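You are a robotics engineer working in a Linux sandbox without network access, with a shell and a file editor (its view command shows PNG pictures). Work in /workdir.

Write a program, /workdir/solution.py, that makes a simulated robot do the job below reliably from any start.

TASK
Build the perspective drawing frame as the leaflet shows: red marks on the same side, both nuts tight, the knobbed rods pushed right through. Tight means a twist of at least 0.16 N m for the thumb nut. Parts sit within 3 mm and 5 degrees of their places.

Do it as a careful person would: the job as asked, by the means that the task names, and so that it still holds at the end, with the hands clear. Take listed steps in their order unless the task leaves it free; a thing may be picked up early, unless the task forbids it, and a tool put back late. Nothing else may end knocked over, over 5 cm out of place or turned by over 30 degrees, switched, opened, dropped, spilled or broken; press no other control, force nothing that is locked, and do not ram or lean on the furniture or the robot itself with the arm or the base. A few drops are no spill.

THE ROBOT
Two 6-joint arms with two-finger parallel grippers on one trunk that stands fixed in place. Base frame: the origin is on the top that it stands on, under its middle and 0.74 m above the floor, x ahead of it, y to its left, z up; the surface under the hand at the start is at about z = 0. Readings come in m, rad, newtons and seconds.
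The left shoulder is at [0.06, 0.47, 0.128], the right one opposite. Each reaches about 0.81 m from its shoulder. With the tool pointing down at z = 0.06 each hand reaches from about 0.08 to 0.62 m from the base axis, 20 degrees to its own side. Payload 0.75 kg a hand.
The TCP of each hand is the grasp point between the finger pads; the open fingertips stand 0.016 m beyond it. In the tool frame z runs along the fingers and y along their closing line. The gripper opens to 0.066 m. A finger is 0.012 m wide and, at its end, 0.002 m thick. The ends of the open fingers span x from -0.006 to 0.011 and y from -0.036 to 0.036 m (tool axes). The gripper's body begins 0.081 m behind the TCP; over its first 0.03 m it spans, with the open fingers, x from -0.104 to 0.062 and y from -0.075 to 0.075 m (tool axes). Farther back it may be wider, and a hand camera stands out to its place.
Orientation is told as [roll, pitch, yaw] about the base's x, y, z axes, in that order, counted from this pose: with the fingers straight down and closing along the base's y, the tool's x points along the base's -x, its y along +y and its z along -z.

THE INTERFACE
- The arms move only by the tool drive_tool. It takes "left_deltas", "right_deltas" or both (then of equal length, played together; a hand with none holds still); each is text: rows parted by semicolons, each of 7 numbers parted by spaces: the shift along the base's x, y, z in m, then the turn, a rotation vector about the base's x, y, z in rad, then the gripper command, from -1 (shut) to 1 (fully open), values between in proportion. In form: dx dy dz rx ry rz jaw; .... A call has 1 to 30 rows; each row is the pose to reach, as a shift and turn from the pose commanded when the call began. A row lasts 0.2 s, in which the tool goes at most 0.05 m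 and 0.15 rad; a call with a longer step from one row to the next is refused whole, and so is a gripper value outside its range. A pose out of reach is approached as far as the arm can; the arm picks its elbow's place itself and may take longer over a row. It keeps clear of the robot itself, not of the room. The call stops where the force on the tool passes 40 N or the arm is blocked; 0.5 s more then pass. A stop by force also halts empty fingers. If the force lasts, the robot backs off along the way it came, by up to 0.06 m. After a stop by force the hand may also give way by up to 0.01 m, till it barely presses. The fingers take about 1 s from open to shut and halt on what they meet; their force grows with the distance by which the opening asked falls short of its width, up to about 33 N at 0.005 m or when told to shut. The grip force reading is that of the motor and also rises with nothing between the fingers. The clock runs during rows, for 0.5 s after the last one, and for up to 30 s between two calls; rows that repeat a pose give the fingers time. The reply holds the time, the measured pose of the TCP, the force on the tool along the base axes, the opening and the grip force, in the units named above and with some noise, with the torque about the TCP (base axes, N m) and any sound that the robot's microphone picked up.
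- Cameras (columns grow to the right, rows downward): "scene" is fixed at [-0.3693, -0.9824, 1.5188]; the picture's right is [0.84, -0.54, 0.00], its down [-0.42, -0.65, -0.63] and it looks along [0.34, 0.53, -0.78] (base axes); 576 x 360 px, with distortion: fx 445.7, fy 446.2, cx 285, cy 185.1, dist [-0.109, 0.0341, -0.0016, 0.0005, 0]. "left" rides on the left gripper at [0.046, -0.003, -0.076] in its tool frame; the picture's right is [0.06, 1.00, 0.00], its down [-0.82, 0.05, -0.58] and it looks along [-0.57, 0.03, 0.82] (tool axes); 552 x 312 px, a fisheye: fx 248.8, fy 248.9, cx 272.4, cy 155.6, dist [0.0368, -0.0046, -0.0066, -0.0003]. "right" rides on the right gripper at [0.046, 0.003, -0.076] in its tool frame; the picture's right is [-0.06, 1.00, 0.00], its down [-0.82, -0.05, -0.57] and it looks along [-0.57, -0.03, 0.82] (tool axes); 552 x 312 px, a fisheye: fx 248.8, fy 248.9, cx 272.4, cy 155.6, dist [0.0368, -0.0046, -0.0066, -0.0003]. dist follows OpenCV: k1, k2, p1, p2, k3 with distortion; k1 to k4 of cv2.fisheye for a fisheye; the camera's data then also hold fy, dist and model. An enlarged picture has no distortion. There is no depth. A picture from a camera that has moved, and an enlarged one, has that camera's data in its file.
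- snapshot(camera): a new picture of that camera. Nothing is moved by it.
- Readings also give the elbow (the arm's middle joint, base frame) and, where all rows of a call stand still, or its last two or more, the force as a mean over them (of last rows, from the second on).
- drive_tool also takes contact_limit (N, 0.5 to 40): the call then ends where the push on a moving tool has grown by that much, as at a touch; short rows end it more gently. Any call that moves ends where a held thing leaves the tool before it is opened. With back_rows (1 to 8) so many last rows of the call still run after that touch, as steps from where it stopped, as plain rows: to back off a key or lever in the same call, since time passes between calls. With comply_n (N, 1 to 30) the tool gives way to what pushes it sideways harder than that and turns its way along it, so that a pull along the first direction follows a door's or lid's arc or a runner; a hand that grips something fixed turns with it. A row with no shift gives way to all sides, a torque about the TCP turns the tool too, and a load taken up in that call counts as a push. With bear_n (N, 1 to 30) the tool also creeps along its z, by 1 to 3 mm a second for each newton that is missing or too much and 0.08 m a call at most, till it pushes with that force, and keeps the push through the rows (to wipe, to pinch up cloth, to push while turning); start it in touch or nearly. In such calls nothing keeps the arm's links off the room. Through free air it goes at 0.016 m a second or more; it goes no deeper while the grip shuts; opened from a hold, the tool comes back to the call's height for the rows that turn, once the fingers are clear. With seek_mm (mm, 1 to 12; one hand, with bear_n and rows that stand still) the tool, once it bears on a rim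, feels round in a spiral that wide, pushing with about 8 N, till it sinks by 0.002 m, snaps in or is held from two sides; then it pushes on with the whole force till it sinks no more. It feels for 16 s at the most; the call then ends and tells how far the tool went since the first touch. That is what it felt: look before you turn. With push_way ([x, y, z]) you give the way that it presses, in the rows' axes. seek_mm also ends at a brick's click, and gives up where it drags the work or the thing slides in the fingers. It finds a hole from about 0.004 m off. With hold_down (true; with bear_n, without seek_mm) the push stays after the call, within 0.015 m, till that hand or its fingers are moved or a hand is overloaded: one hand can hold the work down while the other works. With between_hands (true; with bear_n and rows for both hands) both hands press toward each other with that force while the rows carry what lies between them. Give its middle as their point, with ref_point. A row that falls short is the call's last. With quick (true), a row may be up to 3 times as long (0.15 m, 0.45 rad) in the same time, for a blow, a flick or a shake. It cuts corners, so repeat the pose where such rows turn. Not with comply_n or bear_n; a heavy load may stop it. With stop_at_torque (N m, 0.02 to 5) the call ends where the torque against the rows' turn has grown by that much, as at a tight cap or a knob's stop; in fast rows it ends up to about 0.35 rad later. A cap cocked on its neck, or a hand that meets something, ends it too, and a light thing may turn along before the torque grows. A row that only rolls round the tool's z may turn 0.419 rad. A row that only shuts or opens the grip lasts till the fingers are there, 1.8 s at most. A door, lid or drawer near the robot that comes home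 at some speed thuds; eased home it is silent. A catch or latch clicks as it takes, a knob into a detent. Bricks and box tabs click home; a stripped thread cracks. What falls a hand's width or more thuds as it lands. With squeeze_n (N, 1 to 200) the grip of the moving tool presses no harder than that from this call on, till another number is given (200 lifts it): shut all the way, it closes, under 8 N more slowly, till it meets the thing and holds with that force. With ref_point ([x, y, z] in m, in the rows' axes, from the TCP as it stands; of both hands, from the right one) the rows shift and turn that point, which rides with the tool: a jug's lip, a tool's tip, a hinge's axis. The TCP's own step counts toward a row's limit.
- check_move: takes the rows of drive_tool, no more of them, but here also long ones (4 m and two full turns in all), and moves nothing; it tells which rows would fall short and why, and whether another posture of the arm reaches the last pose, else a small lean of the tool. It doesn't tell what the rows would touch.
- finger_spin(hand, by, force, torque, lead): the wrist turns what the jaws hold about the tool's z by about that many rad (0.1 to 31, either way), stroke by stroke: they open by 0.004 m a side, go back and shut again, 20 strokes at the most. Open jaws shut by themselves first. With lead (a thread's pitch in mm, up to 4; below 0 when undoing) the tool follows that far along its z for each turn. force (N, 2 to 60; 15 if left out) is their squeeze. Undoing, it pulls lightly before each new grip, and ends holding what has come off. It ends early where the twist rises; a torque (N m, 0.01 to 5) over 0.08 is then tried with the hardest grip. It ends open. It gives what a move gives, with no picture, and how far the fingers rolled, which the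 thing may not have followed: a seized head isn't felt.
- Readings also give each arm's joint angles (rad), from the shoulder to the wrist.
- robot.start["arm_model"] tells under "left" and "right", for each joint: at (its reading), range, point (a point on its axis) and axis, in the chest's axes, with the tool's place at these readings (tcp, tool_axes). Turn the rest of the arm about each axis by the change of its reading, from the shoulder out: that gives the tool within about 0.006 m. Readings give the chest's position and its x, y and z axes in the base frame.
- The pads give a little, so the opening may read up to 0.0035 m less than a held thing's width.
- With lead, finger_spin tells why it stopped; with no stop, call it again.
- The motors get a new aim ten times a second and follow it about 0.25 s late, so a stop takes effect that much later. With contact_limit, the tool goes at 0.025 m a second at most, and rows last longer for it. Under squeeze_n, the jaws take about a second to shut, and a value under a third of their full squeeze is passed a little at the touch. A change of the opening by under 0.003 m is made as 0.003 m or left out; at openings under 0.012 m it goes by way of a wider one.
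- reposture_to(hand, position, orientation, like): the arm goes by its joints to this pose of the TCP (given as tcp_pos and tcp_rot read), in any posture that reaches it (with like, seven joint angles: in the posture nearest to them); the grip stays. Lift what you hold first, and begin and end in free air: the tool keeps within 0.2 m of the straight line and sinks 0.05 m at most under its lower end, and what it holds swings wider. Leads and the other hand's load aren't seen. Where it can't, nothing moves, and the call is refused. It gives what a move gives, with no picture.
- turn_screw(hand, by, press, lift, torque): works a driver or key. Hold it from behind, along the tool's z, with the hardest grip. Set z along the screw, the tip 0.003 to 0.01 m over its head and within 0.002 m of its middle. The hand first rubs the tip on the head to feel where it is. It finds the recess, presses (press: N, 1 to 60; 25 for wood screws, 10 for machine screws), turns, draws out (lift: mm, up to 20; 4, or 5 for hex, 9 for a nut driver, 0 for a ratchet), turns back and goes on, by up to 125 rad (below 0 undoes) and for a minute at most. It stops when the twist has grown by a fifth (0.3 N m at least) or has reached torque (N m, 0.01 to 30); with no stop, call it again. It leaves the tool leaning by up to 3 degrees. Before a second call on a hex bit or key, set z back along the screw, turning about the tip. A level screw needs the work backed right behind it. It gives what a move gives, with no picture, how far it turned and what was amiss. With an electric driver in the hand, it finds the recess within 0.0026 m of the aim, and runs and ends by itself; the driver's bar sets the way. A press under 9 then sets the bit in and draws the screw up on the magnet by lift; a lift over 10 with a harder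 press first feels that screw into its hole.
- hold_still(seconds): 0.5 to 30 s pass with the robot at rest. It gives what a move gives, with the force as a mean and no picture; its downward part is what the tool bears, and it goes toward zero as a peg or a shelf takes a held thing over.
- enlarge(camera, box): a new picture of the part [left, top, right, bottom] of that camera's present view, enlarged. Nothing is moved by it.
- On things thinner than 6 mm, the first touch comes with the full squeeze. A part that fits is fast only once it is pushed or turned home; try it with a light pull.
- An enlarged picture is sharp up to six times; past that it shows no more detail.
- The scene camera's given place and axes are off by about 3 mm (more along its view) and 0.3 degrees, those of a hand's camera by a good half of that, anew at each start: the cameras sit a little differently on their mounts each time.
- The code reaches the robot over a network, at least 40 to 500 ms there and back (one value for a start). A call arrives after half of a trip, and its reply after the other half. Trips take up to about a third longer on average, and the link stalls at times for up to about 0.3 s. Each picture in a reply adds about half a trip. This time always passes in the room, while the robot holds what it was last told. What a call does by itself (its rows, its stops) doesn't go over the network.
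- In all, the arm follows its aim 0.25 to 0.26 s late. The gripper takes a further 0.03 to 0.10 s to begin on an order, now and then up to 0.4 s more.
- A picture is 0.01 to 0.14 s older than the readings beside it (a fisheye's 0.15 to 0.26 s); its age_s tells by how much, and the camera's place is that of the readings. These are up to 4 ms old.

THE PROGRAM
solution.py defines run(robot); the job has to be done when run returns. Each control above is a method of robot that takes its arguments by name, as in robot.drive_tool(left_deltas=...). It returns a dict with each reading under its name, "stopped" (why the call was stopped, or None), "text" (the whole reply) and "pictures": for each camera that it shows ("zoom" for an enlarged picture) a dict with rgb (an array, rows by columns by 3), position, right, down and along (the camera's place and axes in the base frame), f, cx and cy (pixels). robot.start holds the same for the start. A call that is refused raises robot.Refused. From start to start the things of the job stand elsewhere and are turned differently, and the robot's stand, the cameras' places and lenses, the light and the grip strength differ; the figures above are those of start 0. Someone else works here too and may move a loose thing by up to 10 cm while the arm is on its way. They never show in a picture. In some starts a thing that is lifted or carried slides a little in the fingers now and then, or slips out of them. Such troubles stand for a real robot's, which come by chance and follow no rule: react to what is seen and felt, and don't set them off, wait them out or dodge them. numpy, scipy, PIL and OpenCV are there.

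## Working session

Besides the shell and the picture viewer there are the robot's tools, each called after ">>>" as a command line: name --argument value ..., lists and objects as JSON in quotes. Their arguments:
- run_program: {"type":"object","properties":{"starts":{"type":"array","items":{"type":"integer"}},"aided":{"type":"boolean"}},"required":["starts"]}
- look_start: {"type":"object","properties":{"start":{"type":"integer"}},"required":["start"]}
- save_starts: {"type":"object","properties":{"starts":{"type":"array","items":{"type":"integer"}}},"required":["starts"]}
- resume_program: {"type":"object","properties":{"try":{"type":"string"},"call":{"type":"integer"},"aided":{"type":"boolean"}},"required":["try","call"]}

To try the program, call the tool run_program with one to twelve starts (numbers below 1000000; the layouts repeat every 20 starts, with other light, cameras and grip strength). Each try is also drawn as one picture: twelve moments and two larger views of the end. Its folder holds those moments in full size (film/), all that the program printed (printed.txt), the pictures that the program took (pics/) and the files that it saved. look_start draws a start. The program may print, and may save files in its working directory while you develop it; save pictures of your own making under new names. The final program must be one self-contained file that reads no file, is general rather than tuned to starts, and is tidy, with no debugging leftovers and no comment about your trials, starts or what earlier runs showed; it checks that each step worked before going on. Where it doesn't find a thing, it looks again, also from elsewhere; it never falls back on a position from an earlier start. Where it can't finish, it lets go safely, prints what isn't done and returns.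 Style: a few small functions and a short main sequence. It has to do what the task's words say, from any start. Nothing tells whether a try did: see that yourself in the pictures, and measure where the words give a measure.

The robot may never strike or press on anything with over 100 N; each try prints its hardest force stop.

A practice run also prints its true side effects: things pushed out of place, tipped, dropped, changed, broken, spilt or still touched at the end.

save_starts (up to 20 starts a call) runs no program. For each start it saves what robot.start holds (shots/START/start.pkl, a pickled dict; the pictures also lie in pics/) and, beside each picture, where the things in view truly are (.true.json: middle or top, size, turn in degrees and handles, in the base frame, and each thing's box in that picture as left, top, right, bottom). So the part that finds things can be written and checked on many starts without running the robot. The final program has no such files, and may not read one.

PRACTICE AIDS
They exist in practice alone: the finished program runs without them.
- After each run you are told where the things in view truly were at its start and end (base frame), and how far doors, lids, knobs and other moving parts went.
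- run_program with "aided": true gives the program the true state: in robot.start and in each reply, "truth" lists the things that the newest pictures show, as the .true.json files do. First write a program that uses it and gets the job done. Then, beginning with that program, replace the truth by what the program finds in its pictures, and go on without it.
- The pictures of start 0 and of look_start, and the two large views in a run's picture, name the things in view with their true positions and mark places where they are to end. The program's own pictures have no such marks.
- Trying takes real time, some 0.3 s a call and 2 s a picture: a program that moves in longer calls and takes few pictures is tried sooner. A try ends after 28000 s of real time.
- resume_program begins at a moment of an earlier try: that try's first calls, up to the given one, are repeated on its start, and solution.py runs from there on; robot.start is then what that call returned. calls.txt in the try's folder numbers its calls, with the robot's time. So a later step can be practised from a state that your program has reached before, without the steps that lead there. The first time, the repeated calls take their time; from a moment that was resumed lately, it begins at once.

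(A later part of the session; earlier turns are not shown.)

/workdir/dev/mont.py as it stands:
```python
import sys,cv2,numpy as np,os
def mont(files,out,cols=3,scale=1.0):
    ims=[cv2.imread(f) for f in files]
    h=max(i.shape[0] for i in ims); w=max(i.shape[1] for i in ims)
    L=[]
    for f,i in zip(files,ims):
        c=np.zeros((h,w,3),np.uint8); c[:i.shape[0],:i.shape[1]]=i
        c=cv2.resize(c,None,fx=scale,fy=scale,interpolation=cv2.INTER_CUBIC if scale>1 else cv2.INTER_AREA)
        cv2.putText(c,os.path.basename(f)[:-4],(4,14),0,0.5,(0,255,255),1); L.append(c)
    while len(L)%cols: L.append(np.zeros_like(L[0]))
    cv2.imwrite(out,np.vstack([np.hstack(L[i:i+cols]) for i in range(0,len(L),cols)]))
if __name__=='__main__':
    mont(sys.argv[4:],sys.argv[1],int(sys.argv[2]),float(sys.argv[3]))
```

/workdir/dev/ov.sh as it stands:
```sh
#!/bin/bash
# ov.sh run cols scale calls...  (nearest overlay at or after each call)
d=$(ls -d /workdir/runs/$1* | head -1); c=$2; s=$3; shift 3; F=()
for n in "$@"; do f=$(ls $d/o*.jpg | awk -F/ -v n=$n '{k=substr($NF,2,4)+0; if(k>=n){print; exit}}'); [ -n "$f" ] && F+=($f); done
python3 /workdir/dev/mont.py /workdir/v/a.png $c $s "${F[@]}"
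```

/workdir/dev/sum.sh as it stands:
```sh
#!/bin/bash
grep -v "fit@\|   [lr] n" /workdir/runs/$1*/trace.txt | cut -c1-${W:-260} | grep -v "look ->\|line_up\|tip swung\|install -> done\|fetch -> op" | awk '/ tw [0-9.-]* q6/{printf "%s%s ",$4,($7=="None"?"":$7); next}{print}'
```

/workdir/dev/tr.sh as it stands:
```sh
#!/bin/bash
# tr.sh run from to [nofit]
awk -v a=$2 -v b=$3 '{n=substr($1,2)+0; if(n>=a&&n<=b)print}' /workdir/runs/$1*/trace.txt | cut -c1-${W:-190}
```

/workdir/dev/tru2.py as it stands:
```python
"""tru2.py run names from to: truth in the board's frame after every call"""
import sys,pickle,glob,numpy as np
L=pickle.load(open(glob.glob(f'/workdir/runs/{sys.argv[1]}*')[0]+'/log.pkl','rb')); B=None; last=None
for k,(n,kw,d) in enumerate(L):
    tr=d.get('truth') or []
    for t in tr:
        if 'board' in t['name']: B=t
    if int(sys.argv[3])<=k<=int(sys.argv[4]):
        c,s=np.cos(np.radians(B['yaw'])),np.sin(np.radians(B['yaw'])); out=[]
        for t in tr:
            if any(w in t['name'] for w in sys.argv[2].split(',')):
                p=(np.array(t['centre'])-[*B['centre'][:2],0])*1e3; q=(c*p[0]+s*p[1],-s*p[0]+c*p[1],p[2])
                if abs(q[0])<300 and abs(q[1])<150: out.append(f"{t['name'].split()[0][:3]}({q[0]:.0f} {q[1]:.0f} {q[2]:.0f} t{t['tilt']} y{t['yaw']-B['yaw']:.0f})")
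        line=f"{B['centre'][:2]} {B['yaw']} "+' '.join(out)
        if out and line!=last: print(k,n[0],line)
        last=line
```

>>> run_program --starts '[200,201,202,203,204,205,206,207,208,209,210,211]' --aided true

```text
start 200: the program ran to its end; ended at 1817 s after 683 calls; force stops 0; side effects: none; picture: runs/025_start200/film.png
truly, at the start (base frame, m): weighted base board middle [0.271, -0.028, 0.019], turned 1.0 degrees; drilled upright middle [0.37, 0.285, 0.09], turned -91.0 degrees; drilled upright middle [0.369, 0.22, 0.09], turned -91.0 degrees; plain grid rod middle [0.298, 0.289, 0.085], turned -91.0 degrees; plain grid rod middle [0.297, 0.244, 0.085], turned -91.0 degrees; plain grid rod middle [0.296, 0.199, 0.085], turned -91.0 degrees; sight post middle [0.213, 0.323, 0.031], turned -69.0 degrees; peep sight middle [0.297, 0.151, 0.043], turned -91.0 degrees; knobbed grid rod middle [0.34, -0.387, 0.02], turned 170.0 degrees; knobbed grid rod middle [0.389, -0.395, 0.02], turned 170.0 degrees; head rail middle [0.145, -0.246, 0.008], turned 132.0 degrees; thumb nut middle [0.443, -0.135, 0.009], turned 166.0 degrees; thumb nut middle [0.472, -0.278, 0.009], turned -139.0 degrees; drilled stand middle [0.334, 0.215, 0.015], turned -91.0 degrees; notched rest middle [0.365, -0.388, 0.012], turned -99.0 degrees; leaflet middle [0.622, -0.15, 0.133], turned -95.0 degrees
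truly, at the end (base frame, m): weighted base board middle [0.223, -0.037, 0.019], turned -100.0 degrees; drilled upright middle [0.27, -0.138, 0.097], turned -102.0 degrees; drilled upright middle [0.303, 0.041, 0.097], turned -102.0 degrees; plain grid rod middle [0.304, -0.011, 0.092], turned -168.0 degrees; plain grid rod middle [0.296, -0.051, 0.092], turned 152.0 degrees; plain grid rod middle [0.289, -0.09, 0.092], turned 130.0 degrees; sight post middle [0.213, 0.323, 0.031], turned -69.0 degrees; peep sight middle [0.297, 0.151, 0.043], turned -91.0 degrees; knobbed grid rod middle [0.338, -0.386, 0.02], turned 170.0 degrees; knobbed grid rod middle [0.267, -0.151, 0.076], turned 81.0 degrees; head rail middle [0.29, -0.05, 0.165], turned -100.0 degrees; thumb nut middle [0.303, 0.041, 0.181], turned -7.0 degrees; thumb nut middle [0.27, -0.138, 0.181], turned -93.0 degrees; notched rest middle [0.362, -0.387, 0.012], turned -99.0 degrees; drilled stand middle [0.333, 0.215, 0.015], turned -91.0 degrees
Not done: the knobbed rod is not where it was

start 201: the simulator could not run this start; take another

start 202: the program ran to its end; ended at 175 s after 51 calls; force stops 0; side effects: none; picture: runs/025_start202/film.png
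truly, at the start (base frame, m): weighted base board middle [0.334, -0.016, 0.019], turned -81.0 degrees; drilled upright middle [0.275, 0.359, 0.09], turned -57.0 degrees; drilled upright middle [0.31, 0.305, 0.09], turned -57.0 degrees; plain grid rod middle [0.213, 0.322, 0.085], turned -57.0 degrees; plain grid rod middle [0.237, 0.285, 0.085], turned -57.0 degrees; plain grid rod middle [0.262, 0.247, 0.085], turned -57.0 degrees; sight post middle [0.508, 0.033, 0.031], turned 1.0 degrees; peep sight middle [0.29, 0.208, 0.043], turned -57.0 degrees; knobbed grid rod middle [0.334, -0.307, 0.02], turned -171.0 degrees; knobbed grid rod middle [0.384, -0.299, 0.02], turned -171.0 degrees; head rail middle [0.118, -0.235, 0.008], turned 95.0 degrees; thumb nut middle [0.468, -0.188, 0.009], turned 154.0 degrees; thumb nut middle [0.505, -0.277, 0.009], turned 102.0 degrees; drilled stand middle [0.284, 0.282, 0.015], turned -57.0 degrees; notched rest middle [0.359, -0.3, 0.012], turned -81.0 degrees; leaflet middle [0.643, -0.002, 0.133], turned -91.0 degrees
truly, at the end (base frame, m): weighted base board middle [0.334, -0.016, 0.019], turned -81.0 degrees; drilled upright middle [0.275, 0.359, 0.09], turned -57.0 degrees; drilled upright middle [0.31, 0.305, 0.09], turned -57.0 degrees; plain grid rod middle [0.213, 0.322, 0.085], turned -57.0 degrees; plain grid rod middle [0.237, 0.285, 0.085], turned -57.0 degrees; plain grid rod middle [0.262, 0.247, 0.085], turned -57.0 degrees; sight post middle [0.508, 0.033, 0.031], turned 1.0 degrees; peep sight middle [0.29, 0.208, 0.043], turned -57.0 degrees; knobbed grid rod middle [0.334, -0.307, 0.02], turned -171.0 degrees; knobbed grid rod middle [0.384, -0.299, 0.02], turned -171.0 degrees; head rail middle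 [0.118, -0.235, 0.008], turned 95.0 degrees; thumb nut middle [0.468, -0.188, 0.009], turned 154.0 degrees; thumb nut middle [0.505, -0.277, 0.009], turned 102.0 degrees; drilled stand middle [0.284, 0.282, 0.015], turned -57.0 degrees; notched rest middle [0.359, -0.3, 0.012], turned -81.0 degrees
Not done: not found: post

start 203: the simulator could not run this start; take another

start 204: the simulator could not run this start; take another

start 205: the simulator could not run this start; take another

start 206: the simulator could not run this start; take another

start 207: the simulator could not run this start; take another

start 208: the program ran to its end; ended at 680 s after 227 calls; force stops 1, the hardest at 40 N; side effects: none; picture: runs/025_start208/film.png
truly, at the start (base frame, m): weighted base board middle [0.371, -0.044, 0.019], turned 10.0 degrees; drilled upright middle [0.404, 0.27, 0.09], turned -91.0 degrees; drilled upright middle [0.403, 0.205, 0.09], turned -91.0 degrees; plain grid rod middle [0.332, 0.274, 0.085], turned -91.0 degrees; plain grid rod middle [0.332, 0.229, 0.085], turned -91.0 degrees; plain grid rod middle [0.331, 0.184, 0.085], turned -91.0 degrees; sight post middle [0.182, 0.154, 0.031], turned -60.0 degrees; peep sight middle [0.332, 0.136, 0.043], turned -91.0 degrees; knobbed grid rod middle [0.315, -0.37, 0.02], turned 176.0 degrees; knobbed grid rod middle [0.365, -0.373, 0.02], turned 176.0 degrees; head rail middle [0.219, -0.334, 0.008], turned -79.0 degrees; thumb nut middle [0.477, -0.239, 0.009], turned -95.0 degrees; thumb nut middle [0.605, -0.367, 0.009], turned -73.0 degrees; drilled stand middle [0.368, 0.2, 0.015], turned -91.0 degrees; notched rest middle [0.34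, -0.368, 0.012], turned -93.0 degrees; leaflet middle [0.651, -0.052, 0.133], turned -91.0 degrees
truly, at the end (base frame, m): weighted base board middle [0.301, -0.064, 0.019], turned 12.0 degrees; drilled upright middle [0.404, 0.27, 0.09], turned -91.0 degrees; drilled upright middle [0.403, 0.205, 0.09], turned -91.0 degrees; plain grid rod middle [0.332, 0.274, 0.085], turned -91.0 degrees; plain grid rod middle [0.332, 0.229, 0.085], turned -91.0 degrees; plain grid rod middle [0.331, 0.184, 0.085], turned -91.0 degrees; sight post middle [0.182, 0.154, 0.031], turned -60.0 degrees; peep sight middle [0.332, 0.136, 0.043], turned -91.0 degrees; knobbed grid rod middle [0.315, -0.37, 0.02], turned 176.0 degrees; knobbed grid rod middle [0.365, -0.373, 0.02], turned 176.0 degrees; head rail middle [0.219, -0.334, 0.008], turned -79.0 degrees; thumb nut middle [0.477, -0.239, 0.009], turned -95.0 degrees; thumb nut middle [0.605, -0.367, 0.009], turned -73.0 degrees; notched rest middle [0.34, -0.368, 0.012], turned -93.0 degrees; drilled stand middle [0.368, 0.2, 0.015], turned -91.0 degrees
Not done: the board is not where it was

start 209: the simulator could not run this start; take another

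start 210: the simulator could not run this start; take another

start 211: the program ran to its end; ended at 1568 s after 663 calls; force stops 0; side effects: none; picture: runs/025_start211/film.png
truly, at the start (base frame, m): weighted base board middle [0.238, 0.032, 0.019], turned -104.0 degrees; drilled upright middle [0.316, 0.365, 0.09], turned -89.0 degrees; drilled upright middle [0.318, 0.3, 0.09], turned -89.0 degrees; plain grid rod middle [0.244, 0.366, 0.085], turned -89.0 degrees; plain grid rod middle [0.245, 0.321, 0.085], turned -89.0 degrees; plain grid rod middle [0.246, 0.276, 0.085], turned -89.0 degrees; sight post middle [0.245, 0.43, 0.031], turned 161.0 degrees; peep sight middle [0.249, 0.228, 0.043], turned -89.0 degrees; knobbed grid rod middle [0.339, -0.29, 0.02], turned -179.0 degrees; knobbed grid rod middle [0.389, -0.289, 0.02], turned -179.0 degrees; head rail middle [0.189, -0.325, 0.008], turned 104.0 degrees; thumb nut middle [0.418, -0.053, 0.009], turned 118.0 degrees; thumb nut middle [0.469, -0.167, 0.009], turned -167.0 degrees; drilled stand middle [0.283, 0.294, 0.015], turned -89.0 degrees; leaflet middle [0.56, 0.119, 0.133], turned -91.0 degrees; notched rest middle [0.364, -0.286, 0.012], turned -88.0 degrees
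truly, at the end (base frame, m): weighted base board middle [0.218, 0.038, 0.019], turned -94.0 degrees; drilled upright middle [0.276, -0.057, 0.097], turned -96.0 degrees; drilled upright middle [0.289, 0.124, 0.097], turned -96.0 degrees; plain grid rod middle [0.289, -0.007, 0.092], turned 110.0 degrees; plain grid rod middle [0.292, 0.033, 0.092], turned -92.0 degrees; plain grid rod middle [0.295, 0.073, 0.092], turned -95.0 degrees; sight post middle [0.143, 0.043, 0.042], turned 86.0 degrees; peep sight middle [0.143, 0.043, 0.085], turned -94.0 degrees; knobbed grid rod middle [0.282, 0.028, 0.076], turned 171.0 degrees; knobbed grid rod middle [0.282, 0.029, 0.116], turned 171.0 degrees; head rail middle [0.286, 0.033, 0.165], turned -94.0 degrees; thumb nut middle [0.276, -0.057, 0.181], turned -144.0 degrees; thumb nut middle [0.289, 0.124, 0.182], turned 51.0 degrees; drilled stand middle [0.282, 0.294, 0.015], turned -89.0 degrees; notched rest middle [0.364, -0.286, 0.012], turned -89.0 degrees
```

```bash
cd /workdir; for d in runs/025*; do echo "== $d $(tail -1 $d/trace.txt)"; grep "TROUBLE\|GONE\|NOT FOUND\|INSPECT\|Error\|TOO HIGH" $d/trace.txt | cut -c1-230 | awk '{k=$1; if(k!=p)print; p=k}' | head -8; done
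```

```text
== runs/025_start200 [683 1817s] cpu 235.966751219
[105 376s] TROUBLE in pull the board is not where it was
[160 520s] TROUBLE in install the upright does not go into its seat
[550 1506s] TROUBLE in install the knobbed rod does not go into its seat
[564 1538s] TROUBLE in install the knobbed rod does not go into its seat
[624 1677s] TROUBLE in fetch the knobbed rod is not where it was
[653 1745s] TROUBLE in fetch the knobbed rod is not where it was
[682 1811s] TROUBLE in fetch the knobbed rod is not where it was
== runs/025_start201 [26 50s] search -> board (331.4 24.9 22.2) yaw -92.3 z (-0.0 0.0 1.0)
== runs/025_start202 [51 175s] cpu 99.36055331200001
[26 51s] search -> post NOT FOUND
[50 142s] search -> post NOT FOUND
== runs/025_start203 [26 53s] search -> board (383.9 15.5 22.2) yaw 177.4 z (0.0 -0.0 1.0)
== runs/025_start204 [27 51s] search -> stand (307.8 366.4 15.2) yaw -55.4 z (-0.0 0.0 1.0)
== runs/025_start205 [26 52s]    fit@26 right hand 0.97x263 moved (-0.0 -0.0 0.0)(0.0 -0.0 0.0) 
== runs/025_start206 [26 52s] search -> rest (386.7 -310.8 8.3) yaw 98.2 z (-0.0 0.0 1.0)
== runs/025_start207 [27 50s] search -> stand (418.9 325.6 15.2) yaw -103.3 z (0.0 0.0 1.0)
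== runs/025_start208 [227 680s] cpu 251.927486895
[41 114s] TROUBLE in pull the board is not where it was
[66 166s] still_there -> board GONE
[80 224s] TROUBLE in pull the board is not where it was
[167 512s] TROUBLE in pull the board is not where it was
[195 587s] TROUBLE in pull the board is not where it was
[225 671s] TROUBLE in pull the board is not where it was
== runs/025_start209 [27 50s]    fit@27 right hand 0.93x266 moved (-0.0 -0.0 0.0)(0.0 -0.0 0.0) 
== runs/025_start210 [26 48s]    fit@26 right hand 1.00x267 moved (-0.0 -0.0 -0.0)(0.0 -0.0 0.0) 
== runs/025_start211 [663 1568s] cpu 151.912632365
[60 158s] TROUBLE in install the upright does not go into its seat
[198 462s] TROUBLE in wiggle a pose is out of the right arm's reach
[199 464s] TROUBLE in install a pose is out of the right arm's reach
[200 466s] TROUBLE in install the rail cannot be brought to its seat as it is held
[363 857s] TROUBLE in fetch the nut is not where it was
[390 917s] still_there -> nut GONE
[661 1559s] INSPECT upr(-0.1 0.2 0.1) upr(0.1 0.2 0.0) rod(-0.6 -0.0 -0.0) rod(-0.7 0.1 -0.0) rod(-0.4 0.4 0.0) pee(0.2 -0.3 0.8) kno(0.2 0.1 -0.1) kno(0.5 0.5 -0.2) rai(0.4 0.4 -0.1) nut(0.0 0.0 -0.2) nut(-0.0 0.0 -0.2) pos(0.0 0
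```

```bash
cd /workdir; free -m; cat /sys/fs/cgroup/memory.max 2>/dev/null; cat /sys/fs/cgroup/memory.events 2>/dev/null; ls runs/025_start201; cat runs/025_start201/printed.txt | tail -3; python3 - <<'E'
from PIL import Image; import glob
for f in sorted(glob.glob('/workdir/runs/025_start202/pics/*.png'))[:12]: print(f[-18:],Image.open(f).size,end='; ')
E
W=200 dev/sum.sh 025_start208 | head -40
```

```text
               total        used        free      shared  buff/cache   available
Mem:            3984         355        3622          13         227        3628
Swap:              0           0           0
o0005.jpg
o0007.jpg
o0008.jpg
o0010.jpg
o0012.jpg
o0014.jpg
o0017.jpg
o0019.jpg
o0020.jpg
o0022.jpg
o0024.jpg
pics
printed.txt
solution.py
trace.txt
/pics/000_left.png (552, 312); pics/000_right.png (552, 312); pics/000_scene.png (576, 360); /pics/007_zoom.png (552, 552); /pics/009_zoom.png (552, 552); /pics/010_zoom.png (552, 552); /pics/013_zoom.png (552, 552); /pics/015_zoom.png (552, 552); /pics/018_zoom.png (552, 552); /pics/022_zoom.png (552, 552); /pics/024_zoom.png (552, 552); /pics/025_zoom.png (552, 552); [26 50s] search -> board (368.6 -20.3 22.2) yaw 10.5 z (0.0 0.0 1.0)
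[26 50s] search -> stand (368.2 195.8 15.2) yaw -90.9 z (0.0 -0.0 1.0)
[26 50s] search -> rest (344.2 -369.1 8.3) yaw -92.8 z (0.0 0.0 1.0)
[26 50s] search -> rail (222.3 -335.4 8.0) yaw -78.9 z (-0.0 -0.0 1.0)
[26 50s] search -> leaflet (671.1 -54.5 93.1) yaw -90.5 z (0.0 0.0 1.0)
[26 50s] search -> nut (478.4 -241.1 10.8) yaw -7.6 z (-0.0 -0.0 1.0)
[26 50s] search -> nut (478.4 -241.0 10.8) yaw -20.4 z (-0.0 -0.0 1.0)
[26 50s] search -> post (183.7 149.7 27.9) yaw 120.8 z (-0.0 -0.0 1.0)
[26 50s] bring_board 
[26 50s] pull left (373.4 -47.1) 11 to (349.8 -42.6) 13 tilt 30
[41 114s] TROUBLE in pull the board is not where it was
[41 114s] TROUBLE in bring_board the board is not where it was
[41 114s] recover keep=False
[66 166s] still_there -> board GONE
[66 166s] search -> board (366.2 -16.3 22.2) yaw 10.7 z (0.0 0.0 1.0)
[66 166s] bring_board 
[66 166s] pull left (371.5 -44.6) 11 to (352.0 -30.6) 8 tilt 30
[80 224s] TROUBLE in pull the board is not where it was
[80 224s] TROUBLE in bring_board the board is not where it was
[80 224s] recover keep=False
[105 274s] bring_board 
[105 274s] pull right (363.8 -37.9) 7 to (360.0 -85.5) 29 tilt 0
[118 325s] pull -> board (352.8 -58.3 22.2) yaw 29.5 z (0.0 0.0 1.0)
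[118 325s] pull right (367.0 -83.4) 30 to (349.3 -26.5) 5 tilt 30
[129 367s] pull -> board (347.4 -5.8 22.2) yaw 5.9 z (-0.0 0.0 1.0)
[129 367s] pull left (350.3 -34.4) 6 to (330.2 -47.4) 15 tilt 0
[144 426s] pull -> board (333.2 -20.4 22.2) yaw 14.4 z (0.0 -0.0 1.0)
[144 426s] pull left (340.4 -48.2) 14 to (346.1 -25.0) 3 tilt 30
[155 467s] pull -> board (340.5 5.5 22.2) yaw 3.0 z (-0.0 0.0 1.0)
[155 467s] pull left (342.0 -23.2) 3 to (239.4 -85.2) 14 tilt 0
[167 512s] TROUBLE in pull the board is not where it was
[167 512s] TROUBLE in bring_board the board is not where it was
[167 512s] recover keep=False
[192 562s] bring_board 
[192 562s] pull right (229.8 -85.1) 13 to (295.3 -113.2) -14 tilt 0
[195 587s] TROUBLE in pull the board is not where it was
[195 587s] TROUBLE in bring_board the board is not where it was
[195 587s] recover keep=False
[222 645s] bring_board 
[222 645s] pull right (229.0 -84.4) 13 to (256.4 -107.6) -3 tilt 0
```

```bash
cd /workdir; W=200 dev/tr.sh 025_start208 27 42;  python3 dev/tru2.py 025_start208 board 27 227 | cut -c1-40 | tr '\n' ';'; dev/ov.sh 025_start208 3 0.7 33 41 74 80 167 195
```

```text
[27 83s]    r n6 to (200.0 -420.0 290.0) miss (-0.2 0.1 0.1)(-0.0 -0.0 0.7) F(2.2 -0.6 3.0) op 65.9  
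[29 91s]    l n32 to (251.4 1.2 113.0) miss (-3.1 -3.1 -2.4)(-0.3 -0.1 -0.2) F(1.0 2.6 1.4) op 65.9  
[30 91s]    fit@30 board 0.99x384 moved (0.4 0.1 -3.2)(-0.1 0.5 0.4) 
[31 95s]    l n11 to (251.8 0.6 68.0) miss (1.6 1.0 -0.2)(0.4 0.1 0.0) F(0.6 0.1 1.9) op 65.9  
[32 98s]    l n9 to (251.8 0.6 68.0) miss (0.6 2.0 -2.5)(0.3 0.0 0.4) F(0.0 3.1 0.8) op 65.9  
[33 100s]    l n9 to (251.8 0.6 68.0) miss (0.4 -0.1 0.9)(0.0 -0.2 0.0) F(-1.1 0.2 0.9) op 65.9  
[34 100s]    fit@34 board 1.00x375 moved (-0.2 -0.6 -0.3)(0.0 0.0 -0.1) 
[35 104s]    l n13 to (251.8 0.1 43.0) miss (-0.1 -1.1 1.3)(0.2 -0.3 -0.1) F(1.2 0.5 3.5) op 65.9 push 
[37 108s]    l n4 to (226.5 0.2 44.4) miss (-42.9 -8.4 -0.8)(-0.2 1.4 -3.6) F(0.4 -0.4 0.8) op 0.0 push stopped in row 5 (left hand): the held thing left the tool; the commanded pose is now the measur
[38 110s]    l n1 to (183.5 -8.2 43.5) miss (0.0 -0.0 0.0)(0.0 0.0 -0.1) F(0.1 -0.2 0.3) op 0.0 push 
[40 114s]    l n6 to (183.5 -8.1 113.5) miss (0.1 1.4 -2.7)(0.2 0.2 -0.1) F(-0.4 -0.3 -2.7) op 65.9  
[41 114s]    fit@41 board 0.27x310 moved (6.4 1.0 0.3)(-0.0 -0.0 1.7) REJECTED
[41 114s] TROUBLE in pull the board is not where it was
[41 114s] TROUBLE in bring_board the board is not where it was
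[41 114s] recover keep=False
[42 117s]    l n10 to (183.6 -6.7 290.0) miss (0.2 3.7 -0.9)(-0.0 0.1 0.3) F(-0.3 9.0 -5.4) op 65.9  
27 d [0.371, -0.044] 10.0 wei(0 0 19 t0 ;37 d [0.369, -0.043] 10.0 wei(0 0 19 t0 ;76 d [0.362, -0.036] 7.0 wei(0 0 19 t0 y;114 d [0.364, -0.081] 29.0 wei(0 0 19 t0;115 d [0.364, -0.082] 29.0 wei(0 0 19 t0;125 d [0.347, -0.033] 6.0 wei(0 0 19 t0 ;140 d [0.338, -0.045] 14.0 wei(0 0 19 t0;151 d [0.338, -0.02] 3.0 wei(0 0 19 t0 y;163 d [0.305, -0.058] 10.0 wei(0 0 19 t0;164 d [0.301, -0.064] 12.0 wei(0 0 19 t0;
```

View /workdir/v/a.png

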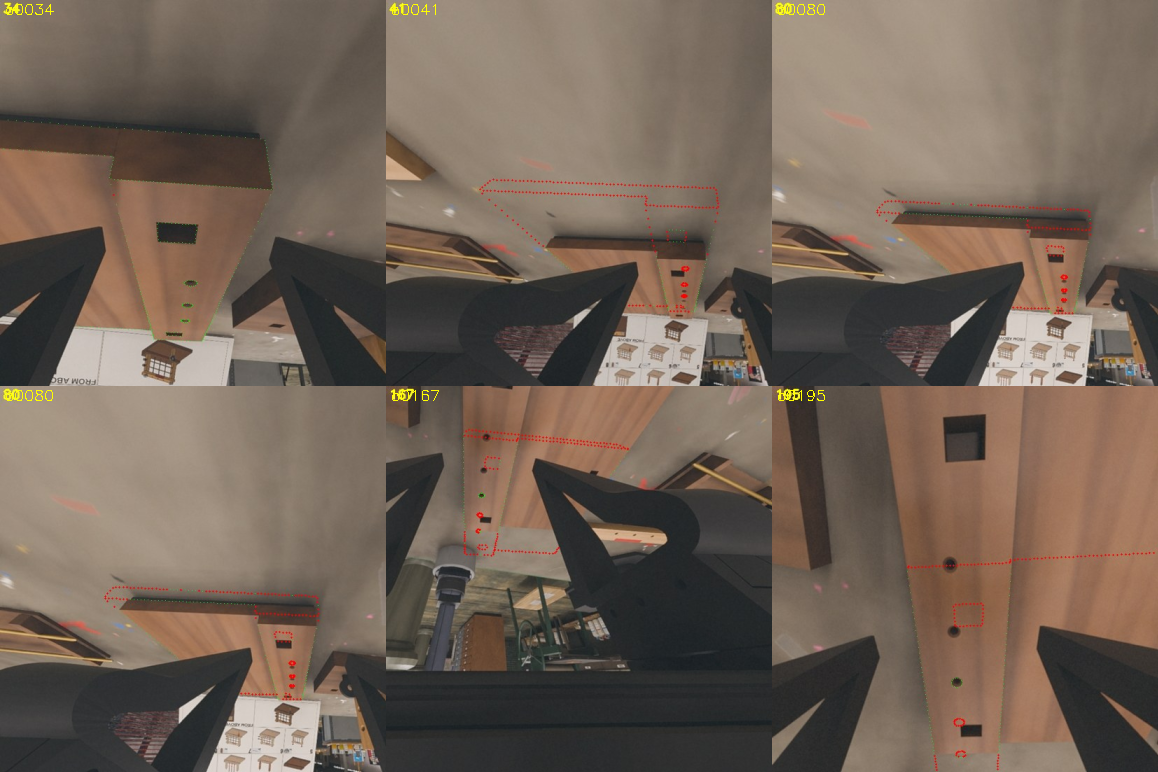

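```bash
cd /workdir; wc -l src/*.py dev/*.py; ls runs | tail -20; free -m
```

```text
    91 src/a_geom.py
    72 src/b_kin.py
   156 src/c_shape.py
   146 src/d_parts.py
   358 src/e_vision.py
   210 src/f_arm.py
    70 src/g_room.py
   163 src/h_world.py
   104 src/i_carry.py
   136 src/j_board.py
   355 src/k_build.py
    62 src/l_check.py
    88 src/m_main.py
     8 dev/b1.py
    33 dev/base.py
    17 dev/cover.py
    34 dev/d1.py
    30 dev/draw.py
     5 dev/e.py
    41 dev/explore.py
    30 dev/fr.py
    16 dev/fr2.py
    16 dev/fr3.py
    30 dev/fr4.py
    14 dev/j1.py
    29 dev/k1.py
    24 dev/k2.py
    16 dev/k3.py
    18 dev/lay.py
    41 dev/lib0.py
    23 dev/log.py
    57 dev/m1.py
    18 dev/m2.py
    21 dev/m3.py
    41 dev/m4.py
    35 dev/mock.py
    13 dev/mont.py
    16 dev/n1.py
    28 dev/p1.py
    19 dev/q1.py
    12 dev/q2.py
    15 dev/q3.py
    33 dev/rec.py
     9 dev/rs.py
    20 dev/s1.py
    14 dev/sheet.py
     7 dev/t1.py
   108 dev/trace.py
    15 dev/tru.py
    16 dev/tru2.py
    14 dev/tw.py
    12 dev/util.py
     8 dev/v1.py
     3 dev/v2.py
    26 dev/views.py
    16 dev/x1.py
    39 dev/x2.py
    50 dev/x3.py
    37 dev/x4.py
    11 dev/x5.py
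    21 dev/x6.py
    14 dev/x7.py
  3184 total
018_start11
018_start5
019_start5
020_start11
021_start11
022_start11
023_start11
024_start11
025_start200
025_start201
025_start202
025_start203
025_start204
025_start205
025_start206
025_start207
025_start208
025_start209
025_start210
025_start211
               total        used        free      shared  buff/cache   available
Mem:            3984         358        3512          13         335        3626
Swap:              0           0           0
```

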